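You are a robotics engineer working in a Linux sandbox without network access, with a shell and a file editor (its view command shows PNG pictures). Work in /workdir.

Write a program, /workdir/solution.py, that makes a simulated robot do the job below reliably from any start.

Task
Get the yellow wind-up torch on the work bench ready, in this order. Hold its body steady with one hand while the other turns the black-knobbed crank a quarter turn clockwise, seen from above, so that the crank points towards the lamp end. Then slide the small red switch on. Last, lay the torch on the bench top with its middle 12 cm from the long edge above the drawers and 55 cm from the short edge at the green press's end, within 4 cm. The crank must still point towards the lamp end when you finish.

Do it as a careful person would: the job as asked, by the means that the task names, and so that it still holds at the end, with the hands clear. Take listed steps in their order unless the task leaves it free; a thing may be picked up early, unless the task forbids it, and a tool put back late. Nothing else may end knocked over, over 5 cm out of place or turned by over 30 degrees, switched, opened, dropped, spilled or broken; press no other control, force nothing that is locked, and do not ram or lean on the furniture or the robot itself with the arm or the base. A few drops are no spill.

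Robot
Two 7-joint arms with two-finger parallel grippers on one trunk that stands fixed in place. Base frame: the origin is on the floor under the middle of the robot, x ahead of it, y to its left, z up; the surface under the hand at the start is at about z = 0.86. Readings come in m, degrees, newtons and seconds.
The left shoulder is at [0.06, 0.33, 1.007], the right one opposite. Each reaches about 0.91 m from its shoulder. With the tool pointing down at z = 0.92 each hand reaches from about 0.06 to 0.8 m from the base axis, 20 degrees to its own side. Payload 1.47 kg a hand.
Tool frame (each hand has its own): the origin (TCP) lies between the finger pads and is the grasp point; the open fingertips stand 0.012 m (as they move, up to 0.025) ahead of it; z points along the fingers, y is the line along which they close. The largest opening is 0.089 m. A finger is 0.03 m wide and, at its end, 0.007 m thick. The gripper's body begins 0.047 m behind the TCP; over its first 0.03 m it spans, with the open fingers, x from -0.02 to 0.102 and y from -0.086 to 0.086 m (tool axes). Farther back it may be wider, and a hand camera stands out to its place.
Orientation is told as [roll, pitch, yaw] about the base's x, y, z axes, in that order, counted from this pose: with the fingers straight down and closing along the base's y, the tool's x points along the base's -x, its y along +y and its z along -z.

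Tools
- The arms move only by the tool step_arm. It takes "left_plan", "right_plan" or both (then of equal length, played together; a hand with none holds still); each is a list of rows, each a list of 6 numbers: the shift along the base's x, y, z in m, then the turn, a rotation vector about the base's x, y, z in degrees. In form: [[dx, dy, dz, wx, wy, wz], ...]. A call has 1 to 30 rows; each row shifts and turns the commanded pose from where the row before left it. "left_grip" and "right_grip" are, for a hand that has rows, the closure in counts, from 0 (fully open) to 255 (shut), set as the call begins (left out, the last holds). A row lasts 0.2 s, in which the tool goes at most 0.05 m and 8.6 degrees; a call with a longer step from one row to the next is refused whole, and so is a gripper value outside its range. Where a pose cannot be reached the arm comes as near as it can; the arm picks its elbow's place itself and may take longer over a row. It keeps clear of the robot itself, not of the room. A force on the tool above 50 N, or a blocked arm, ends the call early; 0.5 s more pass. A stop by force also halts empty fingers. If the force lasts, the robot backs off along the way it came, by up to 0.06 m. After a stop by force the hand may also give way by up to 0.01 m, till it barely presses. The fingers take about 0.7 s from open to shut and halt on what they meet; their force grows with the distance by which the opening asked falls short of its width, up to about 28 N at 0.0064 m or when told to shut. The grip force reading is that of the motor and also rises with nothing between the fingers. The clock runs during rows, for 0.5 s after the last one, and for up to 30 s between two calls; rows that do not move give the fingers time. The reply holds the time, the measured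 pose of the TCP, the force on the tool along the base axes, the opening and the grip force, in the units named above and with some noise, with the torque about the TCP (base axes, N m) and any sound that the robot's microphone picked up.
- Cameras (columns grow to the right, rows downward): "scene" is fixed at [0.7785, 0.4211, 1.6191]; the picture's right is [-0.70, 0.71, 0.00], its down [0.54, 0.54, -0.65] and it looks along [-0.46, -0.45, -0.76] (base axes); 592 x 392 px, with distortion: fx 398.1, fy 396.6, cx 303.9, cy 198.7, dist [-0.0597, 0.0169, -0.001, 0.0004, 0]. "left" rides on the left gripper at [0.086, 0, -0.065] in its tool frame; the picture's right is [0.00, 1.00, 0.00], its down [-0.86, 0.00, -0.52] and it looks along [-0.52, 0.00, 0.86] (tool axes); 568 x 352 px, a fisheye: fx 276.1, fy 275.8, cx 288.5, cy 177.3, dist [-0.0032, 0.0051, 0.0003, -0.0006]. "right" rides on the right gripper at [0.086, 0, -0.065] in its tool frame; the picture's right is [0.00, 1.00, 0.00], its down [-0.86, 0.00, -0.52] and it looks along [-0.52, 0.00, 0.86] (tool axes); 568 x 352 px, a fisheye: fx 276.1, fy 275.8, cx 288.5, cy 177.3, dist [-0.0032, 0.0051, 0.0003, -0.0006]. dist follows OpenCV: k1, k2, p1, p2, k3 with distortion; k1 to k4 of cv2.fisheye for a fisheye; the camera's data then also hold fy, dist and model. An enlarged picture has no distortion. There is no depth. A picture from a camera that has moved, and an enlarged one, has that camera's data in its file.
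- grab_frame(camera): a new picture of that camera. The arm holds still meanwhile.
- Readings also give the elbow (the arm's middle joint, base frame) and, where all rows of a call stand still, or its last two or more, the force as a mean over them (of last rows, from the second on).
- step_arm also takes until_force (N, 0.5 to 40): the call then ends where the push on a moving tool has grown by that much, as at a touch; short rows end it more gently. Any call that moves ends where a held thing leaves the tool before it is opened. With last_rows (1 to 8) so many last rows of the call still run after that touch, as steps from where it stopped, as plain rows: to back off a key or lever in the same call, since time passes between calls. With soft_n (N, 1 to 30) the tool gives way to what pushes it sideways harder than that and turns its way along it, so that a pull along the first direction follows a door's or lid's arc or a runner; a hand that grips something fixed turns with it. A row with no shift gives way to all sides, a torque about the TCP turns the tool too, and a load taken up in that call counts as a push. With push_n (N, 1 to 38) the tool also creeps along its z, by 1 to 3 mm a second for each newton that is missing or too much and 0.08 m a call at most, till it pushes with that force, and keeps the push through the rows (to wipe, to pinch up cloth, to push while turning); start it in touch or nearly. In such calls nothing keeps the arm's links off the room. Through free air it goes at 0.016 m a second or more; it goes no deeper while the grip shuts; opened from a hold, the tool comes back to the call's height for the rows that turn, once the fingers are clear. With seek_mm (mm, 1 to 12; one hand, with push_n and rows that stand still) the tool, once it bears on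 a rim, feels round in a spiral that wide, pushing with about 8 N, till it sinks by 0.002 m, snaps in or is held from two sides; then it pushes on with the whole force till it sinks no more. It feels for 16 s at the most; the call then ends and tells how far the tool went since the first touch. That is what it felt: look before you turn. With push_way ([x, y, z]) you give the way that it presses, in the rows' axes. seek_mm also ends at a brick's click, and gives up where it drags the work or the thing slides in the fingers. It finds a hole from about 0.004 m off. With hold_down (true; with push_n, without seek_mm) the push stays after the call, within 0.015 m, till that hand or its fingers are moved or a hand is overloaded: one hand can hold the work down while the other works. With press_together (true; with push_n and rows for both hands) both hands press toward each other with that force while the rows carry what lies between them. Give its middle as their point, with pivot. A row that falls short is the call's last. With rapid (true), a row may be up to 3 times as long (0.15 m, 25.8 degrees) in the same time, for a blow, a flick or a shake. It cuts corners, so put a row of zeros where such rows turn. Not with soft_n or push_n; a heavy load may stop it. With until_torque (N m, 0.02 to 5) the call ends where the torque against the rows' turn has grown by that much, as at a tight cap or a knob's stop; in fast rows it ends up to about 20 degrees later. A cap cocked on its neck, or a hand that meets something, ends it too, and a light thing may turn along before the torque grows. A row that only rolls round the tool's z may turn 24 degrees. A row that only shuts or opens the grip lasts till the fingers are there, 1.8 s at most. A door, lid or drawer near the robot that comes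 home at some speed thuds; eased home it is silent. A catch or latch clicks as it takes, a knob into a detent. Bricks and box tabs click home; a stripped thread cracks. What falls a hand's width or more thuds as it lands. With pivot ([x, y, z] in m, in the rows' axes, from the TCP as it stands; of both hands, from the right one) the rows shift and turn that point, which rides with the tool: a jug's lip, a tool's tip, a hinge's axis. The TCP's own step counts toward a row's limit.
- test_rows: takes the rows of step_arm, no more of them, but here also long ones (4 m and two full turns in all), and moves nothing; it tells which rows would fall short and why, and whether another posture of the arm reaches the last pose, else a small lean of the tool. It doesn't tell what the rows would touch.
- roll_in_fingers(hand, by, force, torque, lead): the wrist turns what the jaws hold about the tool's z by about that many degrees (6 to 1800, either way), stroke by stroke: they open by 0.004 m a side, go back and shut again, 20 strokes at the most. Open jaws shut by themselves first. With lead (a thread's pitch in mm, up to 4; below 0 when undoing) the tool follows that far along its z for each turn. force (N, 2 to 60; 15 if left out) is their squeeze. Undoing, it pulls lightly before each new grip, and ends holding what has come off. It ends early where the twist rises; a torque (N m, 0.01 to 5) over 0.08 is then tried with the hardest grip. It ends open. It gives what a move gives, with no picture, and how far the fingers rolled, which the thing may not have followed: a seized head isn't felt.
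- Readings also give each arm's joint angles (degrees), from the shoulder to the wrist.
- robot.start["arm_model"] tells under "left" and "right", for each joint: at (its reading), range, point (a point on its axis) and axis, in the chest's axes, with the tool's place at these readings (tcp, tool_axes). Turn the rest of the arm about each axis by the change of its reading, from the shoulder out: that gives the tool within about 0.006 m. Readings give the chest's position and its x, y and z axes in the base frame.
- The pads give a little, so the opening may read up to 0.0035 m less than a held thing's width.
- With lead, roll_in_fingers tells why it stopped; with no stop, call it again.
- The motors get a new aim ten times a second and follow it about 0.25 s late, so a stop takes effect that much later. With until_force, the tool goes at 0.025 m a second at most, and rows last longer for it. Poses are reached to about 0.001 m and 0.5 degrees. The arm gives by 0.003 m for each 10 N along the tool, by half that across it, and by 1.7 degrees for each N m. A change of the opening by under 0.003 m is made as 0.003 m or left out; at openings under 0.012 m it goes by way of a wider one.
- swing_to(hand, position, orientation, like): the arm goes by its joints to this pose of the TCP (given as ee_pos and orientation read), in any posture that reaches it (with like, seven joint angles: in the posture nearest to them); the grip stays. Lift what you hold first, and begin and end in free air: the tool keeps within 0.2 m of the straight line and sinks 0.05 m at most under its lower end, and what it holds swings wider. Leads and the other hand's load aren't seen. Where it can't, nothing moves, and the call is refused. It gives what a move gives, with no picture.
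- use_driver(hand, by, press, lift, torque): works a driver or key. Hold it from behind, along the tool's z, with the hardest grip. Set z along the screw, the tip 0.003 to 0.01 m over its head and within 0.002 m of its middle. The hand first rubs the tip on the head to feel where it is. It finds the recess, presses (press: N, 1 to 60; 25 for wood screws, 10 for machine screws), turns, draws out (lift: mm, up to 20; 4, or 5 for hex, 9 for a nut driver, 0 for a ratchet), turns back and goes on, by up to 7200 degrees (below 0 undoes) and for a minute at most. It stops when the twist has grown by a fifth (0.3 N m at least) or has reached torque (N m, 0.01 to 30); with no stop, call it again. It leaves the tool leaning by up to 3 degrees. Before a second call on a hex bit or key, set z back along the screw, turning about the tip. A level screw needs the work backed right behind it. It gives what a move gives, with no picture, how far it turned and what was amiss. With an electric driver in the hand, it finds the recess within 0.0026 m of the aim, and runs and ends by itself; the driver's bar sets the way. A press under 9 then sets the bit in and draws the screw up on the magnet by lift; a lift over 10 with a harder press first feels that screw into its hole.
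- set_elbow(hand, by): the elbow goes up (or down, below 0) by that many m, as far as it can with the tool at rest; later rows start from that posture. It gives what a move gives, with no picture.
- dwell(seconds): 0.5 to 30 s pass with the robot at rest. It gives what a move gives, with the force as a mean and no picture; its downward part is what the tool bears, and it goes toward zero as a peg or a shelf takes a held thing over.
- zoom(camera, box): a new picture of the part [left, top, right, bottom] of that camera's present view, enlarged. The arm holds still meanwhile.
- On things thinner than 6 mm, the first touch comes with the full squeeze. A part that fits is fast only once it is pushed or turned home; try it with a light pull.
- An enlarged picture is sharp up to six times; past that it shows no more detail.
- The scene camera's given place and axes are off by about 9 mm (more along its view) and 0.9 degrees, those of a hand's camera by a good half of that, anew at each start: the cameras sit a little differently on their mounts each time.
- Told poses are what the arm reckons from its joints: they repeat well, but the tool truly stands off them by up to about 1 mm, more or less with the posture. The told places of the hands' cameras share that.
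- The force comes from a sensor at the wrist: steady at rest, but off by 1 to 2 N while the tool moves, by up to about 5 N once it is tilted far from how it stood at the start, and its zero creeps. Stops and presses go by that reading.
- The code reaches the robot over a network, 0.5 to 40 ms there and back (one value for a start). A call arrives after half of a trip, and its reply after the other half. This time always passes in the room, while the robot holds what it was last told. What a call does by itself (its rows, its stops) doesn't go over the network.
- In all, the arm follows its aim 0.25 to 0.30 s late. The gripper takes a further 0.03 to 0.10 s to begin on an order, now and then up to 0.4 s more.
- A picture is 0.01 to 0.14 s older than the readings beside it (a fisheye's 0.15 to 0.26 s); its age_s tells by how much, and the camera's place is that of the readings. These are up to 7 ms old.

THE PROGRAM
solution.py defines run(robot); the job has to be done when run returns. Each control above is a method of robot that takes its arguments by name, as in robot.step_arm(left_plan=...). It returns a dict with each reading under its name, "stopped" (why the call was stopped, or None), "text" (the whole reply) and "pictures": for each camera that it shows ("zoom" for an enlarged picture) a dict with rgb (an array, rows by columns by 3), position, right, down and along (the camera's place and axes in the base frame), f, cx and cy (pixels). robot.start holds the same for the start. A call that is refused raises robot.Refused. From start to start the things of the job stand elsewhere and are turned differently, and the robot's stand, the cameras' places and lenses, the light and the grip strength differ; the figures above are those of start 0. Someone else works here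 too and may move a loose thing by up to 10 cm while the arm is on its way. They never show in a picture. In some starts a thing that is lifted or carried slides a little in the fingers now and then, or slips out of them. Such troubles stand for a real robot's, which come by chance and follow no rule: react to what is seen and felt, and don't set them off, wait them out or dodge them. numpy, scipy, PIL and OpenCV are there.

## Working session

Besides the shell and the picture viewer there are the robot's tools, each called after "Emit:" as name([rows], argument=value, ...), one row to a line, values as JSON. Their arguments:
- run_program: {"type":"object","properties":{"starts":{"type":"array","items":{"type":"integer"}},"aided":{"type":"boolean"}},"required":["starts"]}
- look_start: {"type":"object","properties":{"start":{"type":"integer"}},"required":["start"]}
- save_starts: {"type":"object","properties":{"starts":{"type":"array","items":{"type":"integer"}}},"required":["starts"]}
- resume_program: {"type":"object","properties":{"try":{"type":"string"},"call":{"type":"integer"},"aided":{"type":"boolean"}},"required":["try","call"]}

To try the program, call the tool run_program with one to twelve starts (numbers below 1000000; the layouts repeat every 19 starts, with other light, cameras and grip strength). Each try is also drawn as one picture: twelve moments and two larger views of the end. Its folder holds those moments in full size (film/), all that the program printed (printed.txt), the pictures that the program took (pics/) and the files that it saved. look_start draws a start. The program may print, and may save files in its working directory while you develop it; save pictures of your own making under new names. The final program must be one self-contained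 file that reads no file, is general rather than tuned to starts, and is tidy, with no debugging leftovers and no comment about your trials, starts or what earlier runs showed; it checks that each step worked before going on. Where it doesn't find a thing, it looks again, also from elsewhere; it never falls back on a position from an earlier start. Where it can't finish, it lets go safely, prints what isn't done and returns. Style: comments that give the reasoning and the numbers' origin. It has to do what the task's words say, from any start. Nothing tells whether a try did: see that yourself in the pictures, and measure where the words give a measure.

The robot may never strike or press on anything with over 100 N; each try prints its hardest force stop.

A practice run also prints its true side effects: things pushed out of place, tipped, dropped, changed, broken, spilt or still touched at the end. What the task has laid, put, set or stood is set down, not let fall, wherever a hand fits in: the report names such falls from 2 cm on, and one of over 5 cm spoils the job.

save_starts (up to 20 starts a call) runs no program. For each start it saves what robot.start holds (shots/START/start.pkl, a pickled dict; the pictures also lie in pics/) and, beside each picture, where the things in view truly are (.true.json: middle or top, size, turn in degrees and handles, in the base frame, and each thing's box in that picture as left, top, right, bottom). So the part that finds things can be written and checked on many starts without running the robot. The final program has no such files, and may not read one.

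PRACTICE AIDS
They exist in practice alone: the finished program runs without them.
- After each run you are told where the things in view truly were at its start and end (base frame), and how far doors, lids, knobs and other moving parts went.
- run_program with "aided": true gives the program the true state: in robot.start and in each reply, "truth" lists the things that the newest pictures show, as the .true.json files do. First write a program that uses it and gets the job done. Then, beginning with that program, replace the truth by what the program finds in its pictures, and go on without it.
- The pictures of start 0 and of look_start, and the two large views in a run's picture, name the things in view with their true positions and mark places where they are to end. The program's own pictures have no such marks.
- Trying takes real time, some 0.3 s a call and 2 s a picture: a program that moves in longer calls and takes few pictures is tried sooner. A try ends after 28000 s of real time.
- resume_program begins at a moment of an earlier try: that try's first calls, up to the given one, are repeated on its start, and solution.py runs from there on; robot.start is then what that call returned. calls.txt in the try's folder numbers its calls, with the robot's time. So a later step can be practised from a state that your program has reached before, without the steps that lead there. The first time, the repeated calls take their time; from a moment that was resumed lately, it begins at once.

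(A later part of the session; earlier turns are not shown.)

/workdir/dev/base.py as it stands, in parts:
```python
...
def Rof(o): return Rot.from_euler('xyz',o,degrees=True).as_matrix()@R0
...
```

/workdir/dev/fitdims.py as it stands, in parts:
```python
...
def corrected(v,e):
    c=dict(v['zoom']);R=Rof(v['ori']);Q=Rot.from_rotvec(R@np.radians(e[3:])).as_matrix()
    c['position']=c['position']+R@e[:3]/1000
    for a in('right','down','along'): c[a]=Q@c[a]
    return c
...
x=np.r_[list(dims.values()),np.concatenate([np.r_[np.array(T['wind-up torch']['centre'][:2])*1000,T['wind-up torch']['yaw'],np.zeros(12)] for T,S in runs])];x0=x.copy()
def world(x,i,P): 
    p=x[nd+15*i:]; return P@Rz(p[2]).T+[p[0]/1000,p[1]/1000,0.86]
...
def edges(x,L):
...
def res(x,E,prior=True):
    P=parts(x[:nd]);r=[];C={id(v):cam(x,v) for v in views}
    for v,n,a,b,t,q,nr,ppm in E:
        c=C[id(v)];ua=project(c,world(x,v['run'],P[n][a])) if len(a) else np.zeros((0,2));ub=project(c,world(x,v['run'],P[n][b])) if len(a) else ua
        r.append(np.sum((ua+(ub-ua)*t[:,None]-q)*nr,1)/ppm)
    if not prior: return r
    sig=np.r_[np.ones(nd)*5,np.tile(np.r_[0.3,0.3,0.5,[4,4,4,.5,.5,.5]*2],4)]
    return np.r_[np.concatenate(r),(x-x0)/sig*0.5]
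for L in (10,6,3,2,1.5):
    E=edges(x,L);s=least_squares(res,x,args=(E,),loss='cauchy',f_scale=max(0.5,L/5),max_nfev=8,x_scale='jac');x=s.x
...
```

View /workdir/view/fit.png

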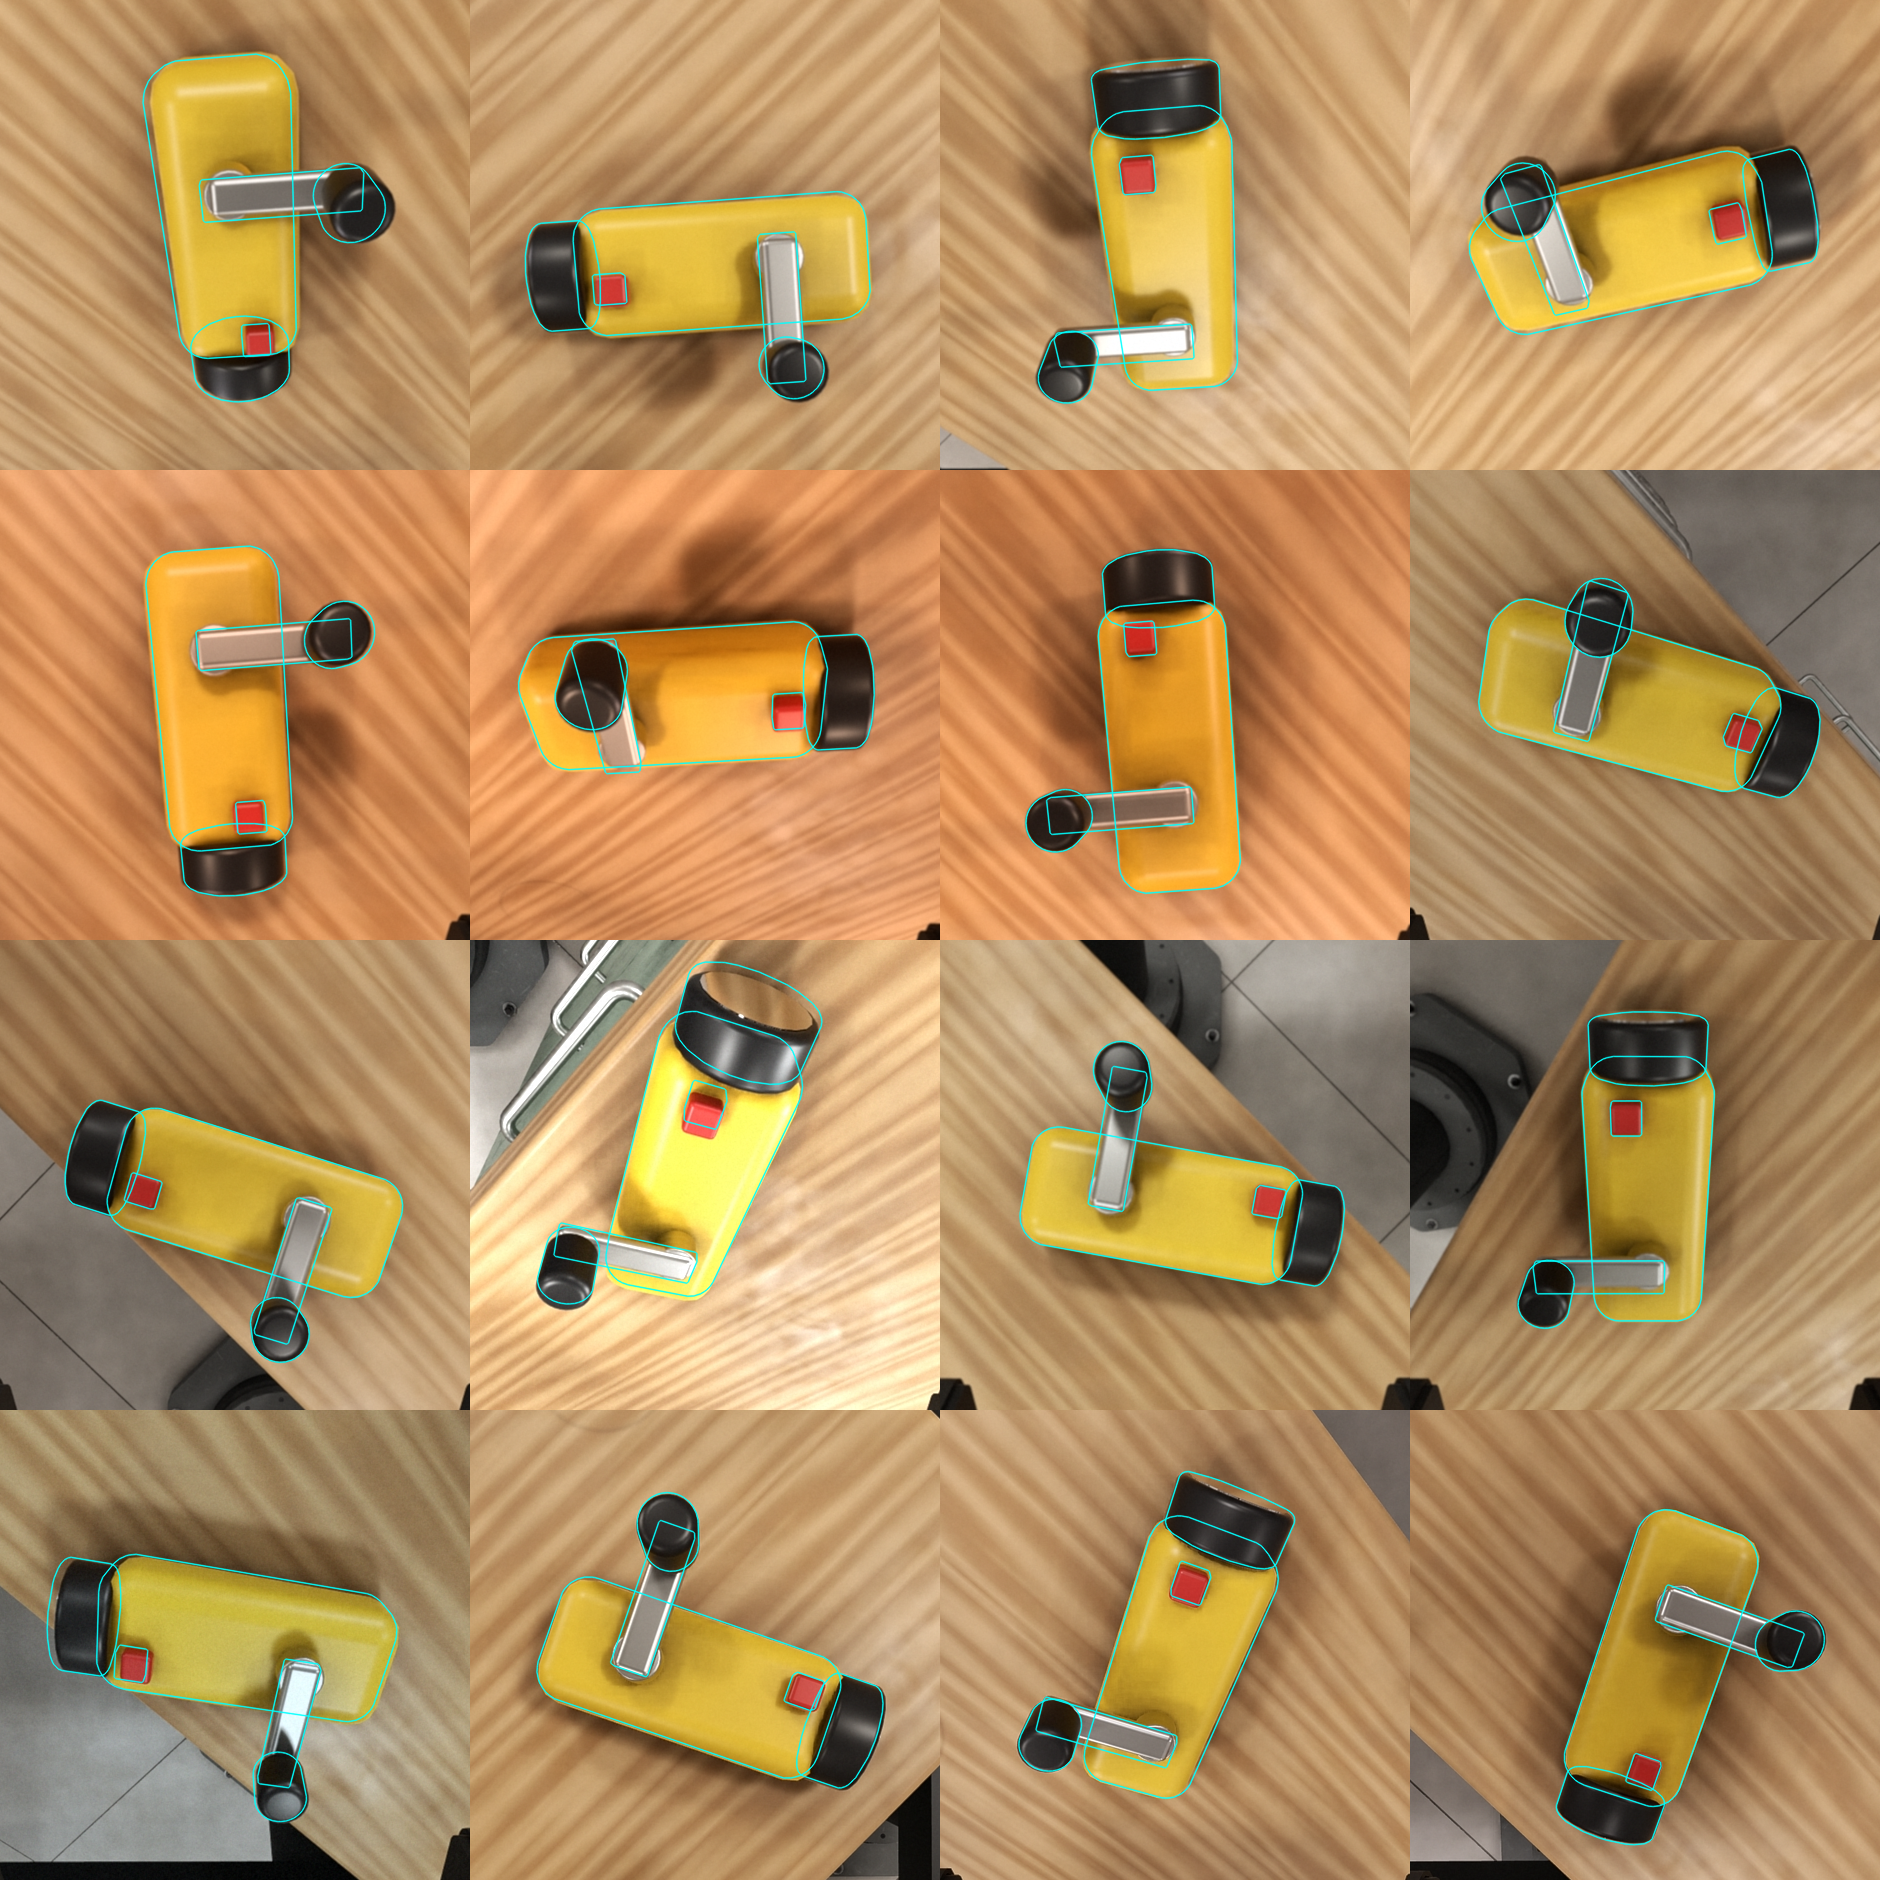

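```bash
cd /workdir; python3 - <<'E'
src=open('dev/fitdims.py').read()
head=src[:src.index('for L in (10,6')]
open('dev/fitdims2.py','w').write(head+'''
# per-view 6-dof camera, dims alternately
d0=np.array([-52.3,67.5,26,40,12.5,-67.5,22.5,23,3,-36,-8,5.6,5.6,48,9.8,55,80,4,27.5,40.])
x[:nd]=d0
allv=list(views)
for v in allv: v['e']=np.zeros(6)
def cam(x,v): return corrected(v,v['e'])
def pv(v,Ls):
    global views
    views=[v]
    for L in Ls:
        E=edges(x,L)
        def f(e):
            v['e']=e; return np.r_[np.concatenate(res(x,E,False)),e/[20,20,20,2,2,2]]
        s=least_squares(f,v['e'].copy(),loss='cauchy',f_scale=max(.4,L/4),max_nfev=10,x_scale=[1,1,1,.2,.2,.2]); v['e']=s.x
    v['E']=E; v['rms']=np.sqrt(np.mean(np.minimum(s.fun**2,4)))
for v in allv: pv(v,(12,8,4,2))
for it in range(2):
    views=allv;E=sum([v['E'] for v in allv],[])
    free=[i for i,n in enumerate(names) if n not in('b1','r0','px','arm')]
    def f(d):
        xx=x.copy();xx[free]=d;return np.r_[np.concatenate(res(xx,E,False)),(d-d0[free])/2]
    x[free]=least_squares(f,x[free],loss='cauchy',f_scale=.3,max_nfev=6).x
    print({n:round(float(a),1) for n,a in zip(names,x)})
    for v in allv: pv(v,(1.5,))
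for v in allv:
    c=cam(x,v);c0=v['zoom'];ctr=world(x,v['run'],np.array([[0,0,.04]]))[0]
    A=lambda c: np.array([c['right'],c['down'],c['along']])
    seen=c0['position']+A(c0).T@(A(c)@(ctr-c['position']))
    d=(seen-ctr)*1000
    v['d']=d
    print(v['run'],v['hand'][0],np.array(v['ori']),'rms %.2f'%v['rms'],'base',d,'tool',Rof(v['ori']).T@d,'rot',v['e'][3:],'mount',Rof(v['ori']).T@(c0['position']-v['pos'])*1000)
''')
E
time python3 dev/fitdims2.py
```

```text
{'b0': -52.4, 'b1': 67.5, 'bw': 25.9, 'bh': 40.1, 'br': 12.5, 'r0': -67.5, 'rR': 22.6, 'rz': 23.3, 'rr': 3.0, 'sx': -35.8, 'sy': -8.0, 'shx': 5.7, 'shy': 5.7, 'sz': 47.5, 'kR': 9.7, 'kz0': 56.2, 'kz1': 78.4, 'kr': 2.4, 'px': 27.5, 'arm': 40.0}
{'b0': -52.3, 'b1': 67.5, 'bw': 25.9, 'bh': 40.3, 'br': 12.5, 'r0': -67.5, 'rR': 22.5, 'rz': 23.4, 'rr': 3.0, 'sx': -35.7, 'sy': -8.0, 'shx': 5.7, 'shy': 5.7, 'sz': 47.6, 'kR': 9.8, 'kz0': 56.3, 'kz1': 78.0, 'kr': 2.1, 'px': 27.5, 'arm': 40.0}
0 l [0.1 0.  0. ] rms 0.26 base [-0.6  -0.79  2.95] tool [ 0.6  -0.79 -2.95] rot [-0.09  0.03 -0.35] mount [ 86.7    0.41 -64.5 ]
0 l [-0.2 20.9 -0.2] rms 0.21 base [1.19 0.42 2.12] tool [-0.36  0.42 -2.41] rot [-0.37 -0.07 -0.22] mount [ 86.28   0.37 -64.47]
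0 l [ 0.2 30.1 90.2] rms 0.24 base [0.84 2.27 1.83] tool [-1.04 -0.84 -2.72] rot [-0.32 -0.27 -0.38] mount [ 86.12   0.17 -64.62]
0 l [  0.1 -14.8  90. ] rms 0.30 base [1.21 0.78 2.01] tool [-1.27 -1.21 -1.75] rot [-0.53 -0.6  -0.24] mount [ 86.08   0.01 -64.12]
0 l [  0.   -0.3 179.8] rms 0.21 base [-1.43  2.58  1.84] tool [-1.44 -2.58 -1.83] rot [ 0.05 -0.45 -0.4 ] mount [ 85.86  -0.5  -64.25]
0 l [  -0.1   24.9 -179.8] rms 0.23 base [-1.75  2.09  1.96] tool [-0.76 -2.1  -2.51] rot [-0.38 -0.25 -0.35] mount [ 86.12  -0.44 -64.87]
0 l [   0.1    0.  -100. ] rms 0.42 base [-1.81  1.15  2.73] tool [ 0.82 -1.98 -2.73] rot [-0.33 -0.16 -0.57] mount [ 86.74  -0.36 -64.1 ]
0 r [-0.1 -0.1  0. ] rms 0.32 base [-0.63 -4.7   1.09] tool [ 0.63 -4.7  -1.09] rot [-0.65 -0.41  0.01] mount [ 86.88  -0.62 -66.05]
0 r [ 0.  22.2 -0.2] rms 0.20 base [-0.35 -5.21 -0.14] tool [ 0.25 -5.21  0.26] rot [-0.67 -0.62 -0.21] mount [ 87.33  -0.6  -65.78]
0 r [  0.1  30.1 -89.7] rms 0.19 base [-3.92 -0.87  0.76] tool [-0.36 -3.92 -1.09] rot [-0.25 -0.52  0.11] mount [ 86.35  -0.87 -66.  ]
0 r [ -0.1 -15.  -90.1] rms 0.33 base [-3.9  -1.13  0.94] tool [-1.34 -3.9  -0.6 ] rot [-0.17 -0.45 -0.11] mount [ 85.1   -0.59 -65.66]
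0 r [   0.1   -0.2 -179.9] rms 0.24 base [-0.83  2.86  0.73] tool [-0.82 -2.86 -0.73] rot [ 0.16 -1.19 -0.01] mount [ 85.57   0.37 -66.1 ]
0 r [  0.2  25.1 180. ] rms 0.28 base [-0.29  3.01  0.86] tool [ 0.1  -3.01 -0.92] rot [-0.3  -0.99  0.07] mount [ 86.17   0.43 -66.31]
0 r [-0.1  0.1 90. ] rms 0.31 base [ 2.93 -0.98  1.34] tool [ 0.98 -2.94 -1.33] rot [-0.85 -2.34  0.1 ] mount [ 86.92   0.98 -66.25]
1 l [0. 0. 0.] rms 0.36 base [ 0.17  0.59 -2.58] tool [-0.17  0.59  2.58] rot [-0.08  0.12  0.24] mount [ 86.6   0.4 -64.3]
1 l [-0.1 30.  -0.3] rms 0.34 base [-0.82  0.75 -2.86] tool [-0.71  0.75  2.89] rot [-0.53  1.19  0.13] mount [ 85.94   0.67 -64.24]
1 l [ 0.3 29.9 90.2] rms 0.23 base [-0.76 -0.48 -3.1 ] tool [-1.13  0.75  2.93] rot [-0.22 -0.11  0.01] mount [ 85.52   0.28 -64.68]
1 l [ -0.3 -14.7  89.9] rms 0.31 base [-0.9   0.79 -2.09] tool [-0.24  0.91  2.21] rot [-0.58 -0.2   0.46] mount [ 85.88   0.29 -63.99]
1 l [   0.3   -0.3 -179.9] rms 0.32 base [-1.26 -0.4  -2.38] tool [-1.25  0.39  2.39] rot [-0.43 -1.56 -0.2 ] mount [ 86.17  -0.61 -64.36]
1 l [   0.1   25.  -179.7] rms 0.25 base [ 0.22 -0.35 -3.04] tool [-1.08  0.35  2.85] rot [-0.   -0.09  0.16] mount [ 85.75  -0.82 -64.62]
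1 l [  -0.4    0.1 -100.4] rms 0.36 base [-0.3  -0.98 -3.38] tool [-1.02 -0.09  3.38] rot [ 1.   -0.42  0.29] mount [ 87.02  -0.03 -64.45]
1 r [ 0.1  0.1 -0.1] rms 0.34 base [-5.79 -1.88  5.03] tool [ 5.79 -1.88 -5.02] rot [-0.19 -0.14 -0.32] mount [ 87.62  -0.64 -66.75]
1 r [-0.1 14.7  0.1] rms 0.23 base [-5.96 -2.96  2.  ] tool [ 6.28 -2.96 -0.42] rot [-0.39 -0.17 -0.4 ] mount [ 87.8   -0.6  -66.29]
1 r [ -0.1  30.2 -90.1] rms 0.22 base [-2.75  2.3   6.08] tool [ 5.04 -2.76 -4.09] rot [ 0.01 -0.28 -0.01] mount [ 87.06  -1.39 -66.88]
1 r [  0.  -15.1 -90.1] rms 0.36 base [-3.42  3.11  4.2 ] tool [ 1.9  -3.43 -4.87] rot [ 0.32 -0.94 -0.32] mount [ 85.07  -1.27 -66.66]
1 r [   0.1   -0.1 -179.8] rms 0.28 base [1.64 0.22 4.84] tool [ 1.63 -0.21 -4.84] rot [-0.41 -1.61 -0.43] mount [ 85.08   0.41 -66.75]
1 r [   0.    25.1 -179.8] rms 0.22 base [1.37 0.07 5.53] tool [ 3.59 -0.07 -4.43] rot [-0.1  -0.41 -0.37] mount [ 86.28   0.57 -67.03]
1 r [ 0.2  0.  89.7] rms 0.29 base [-1.16 -4.44  4.68] tool [ 4.44  1.15 -4.68] rot [-0.15  0.08 -0.33] mount [ 86.71   1.38 -66.8 ]
2 l [-0.1 -0.1 -0.1] rms 0.34 base [ 7.83  1.54 -9.77] tool [-7.81  1.57  9.78] rot [-0.18  0.33  0.07] mount [ 87.09   0.54 -64.55]
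2 l [ 0.1 30.   0.2] rms 0.37 base [  1.77   1.35 -13.7 ] tool [-8.39  1.32 10.98] rot [-0.12  0.09  0.08] mount [ 86.6    0.06 -64.2 ]
2 l [-0.2 30.  89.8] rms 0.28 base [ -1.     2.54 -12.66] tool [-8.52  1.04  9.69] rot [-0.01 -0.32  0.02] mount [ 86.22   0.83 -64.54]
2 l [  0.1 -14.8  90. ] rms 0.42 base [-0.95 10.55 -7.29] tool [-8.34  0.94  9.74] rot [-0.78 -0.36  0.37] mount [ 86.27   0.81 -64.17]
2 l [   0.1   -0.2 -179.9] rms 0.31 base [-7.97 -0.54 -9.53] tool [-7.93  0.51  9.56] rot [ 0.24 -1.77 -0.04] mount [ 85.68  -0.24 -64.2 ]
2 l [   0.    25.  -179.9] rms 0.27 base [ -2.72  -0.77 -11.59] tool [-7.36  0.76  9.35] rot [ 0.48 -0.42  0.05] mount [ 85.66  -0.21 -64.44]
2 l [   0.1    0.2 -100.2] rms 0.46 base [ -0.17  -7.73 -10.25] tool [-7.68  1.19 10.23] rot [ 1.54 -0.42  0.1 ] mount [ 86.47  -0.57 -64.2 ]
2 r [ 0.1  0.  -0.1] rms 0.31 base [-5.17 -4.76 -1.88] tool [ 5.16 -4.77  1.87] rot [-0.43 -0.07  0.45] mount [ 86.5   -1.34 -66.4 ]
2 r [0.2 9.  0.1] rms 0.37 base [-5.1  -5.52 -2.09] tool [ 4.72 -5.52  2.84] rot [-0.34 -0.36  0.25] mount [ 86.22  -1.24 -66.23]
2 r [ -0.2  30.2 -90. ] rms 0.31 base [-3.78  5.02  0.7 ] tool [ 4.69 -3.77  1.94] rot [-0.13 -0.04  0.62] mount [ 86.43   0.07 -66.79]
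2 r [  0.3  -8.1 -90.3] rms 0.30 base [-4.41  2.5  -2.8 ] tool [ 2.85 -4.44  2.4 ] rot [ 0.35 -0.45  0.59] mount [ 84.81  -0.44 -66.21]
2 r [  -0.3    0.1 -179.7] rms 0.26 base [ 4.1   2.02 -1.34] tool [ 4.1  -1.99  1.35] rot [-0.38 -1.33  0.39] mount [ 86.31   1.1  -66.56]
2 r [ -0.1  25.  179.7] rms 0.20 base [5.89 1.74 0.32] tool [ 5.46 -1.77  2.2 ] rot [-0.06 -0.23  0.46] mount [ 87.26   1.32 -66.67]
2 r [-0.1  0.1 90.4] rms 0.31 base [ 3.2  -6.51 -1.57] tool [ 6.53 -3.15  1.58] rot [-0.19  0.1   0.41] mount [ 87.92   0.2  -66.65]
3 l [0. 0. 0.] rms 0.51 base [2.2  0.32 5.04] tool [-2.2   0.32 -5.04] rot [0.14 0.34 0.05] mount [ 86.4   0.5 -64.5]
3 l [ 0.2 29.9 -0.1] rms 0.29 base [ 4.05 -0.    3.79] tool [-1.62  0.02 -5.3 ] rot [ 0.05 -0.36  0.03] mount [ 86.53   0.15 -64.21]
3 l [ 0.  30.2 90.1] rms 0.27 base [-1.43  5.45  3.44] tool [-2.98  1.42 -5.72] rot [0.17 0.21 0.35] mount [ 85.91   0.27 -64.31]
3 l [ -0.4 -15.2  90.2] rms 0.33 base [-1.15  1.31  6.23] tool [-2.9   1.1  -5.68] rot [-0.05  0.61  0.18] mount [ 86.34   0.6  -64.39]
3 l [  0.3   0.  179.9] rms 0.45 base [-3.91  0.15  5.83] tool [-3.91 -0.11 -5.83] rot [ 0.11  1.2  -0.18] mount [ 85.7   -0.11 -64.4 ]
3 l [   0.1   25.  -179.9] rms 0.29 base [-6.13  0.37  4.23] tool [-3.77 -0.36 -6.43] rot [-0.12  0.25  0.16] mount [ 85.57  -0.1  -64.48]
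3 l [  -0.2    0.1 -100.3] rms 0.30 base [-1.34 -2.05  6.68] tool [-2.25 -0.98 -6.68] rot [-0.44 -1.7   0.12] mount [ 86.59  -0.29 -64.35]
3 r [0. 0. 0.] rms 0.51 base [ 4.79  0.29 -2.2 ] tool [-4.79  0.29  2.2 ] rot [ 0.22 -0.06 -0.43] mount [ 86.4  -1.2 -66.2]
3 r [ 0.1 29.9  0.1] rms 0.33 base [ 2.02  0.55 -3.44] tool [-3.47  0.54  1.97] rot [ 0.01 -0.75 -0.61] mount [ 87.53  -0.91 -65.95]
3 r [ -0.1  30.2 -90. ] rms 0.27 base [ 1.04 -4.13 -2.91] tool [-5.03  1.04  0.43] rot [-0.09 -0.16 -0.42] mount [ 86.31  -0.22 -66.39]
3 r [  0.3 -14.9 -90.4] rms 0.28 base [ 0.68 -7.29 -0.21] tool [-6.99  0.72  2.08] rot [-0.   -0.26 -0.02] mount [ 84.84  -0.24 -66.14]
3 r [  -0.1   -0.2 -179.9] rms 0.41 base [-4.85 -3.01 -0.63] tool [-4.86  3.    0.64] rot [ 1.02  0.81 -0.67] mount [ 86.07   0.93 -66.3 ]
3 r [  0.1  24.9 180. ] rms 0.30 base [-3.91 -2.86 -2.81] tool [-4.72  2.86  0.9 ] rot [-0.1  -0.24 -0.37] mount [ 86.83   0.92 -66.41]
3 r [-0.1  0.1 90.2] rms 0.24 base [-2.47  2.95 -0.7 ] tool [-2.96  2.46  0.69] rot [ 0.12 -0.3  -0.5 ] mount [ 87.62   0.09 -66.25]
real	0m18.013s
user	0m18.618s
sys	0m0.479s
```

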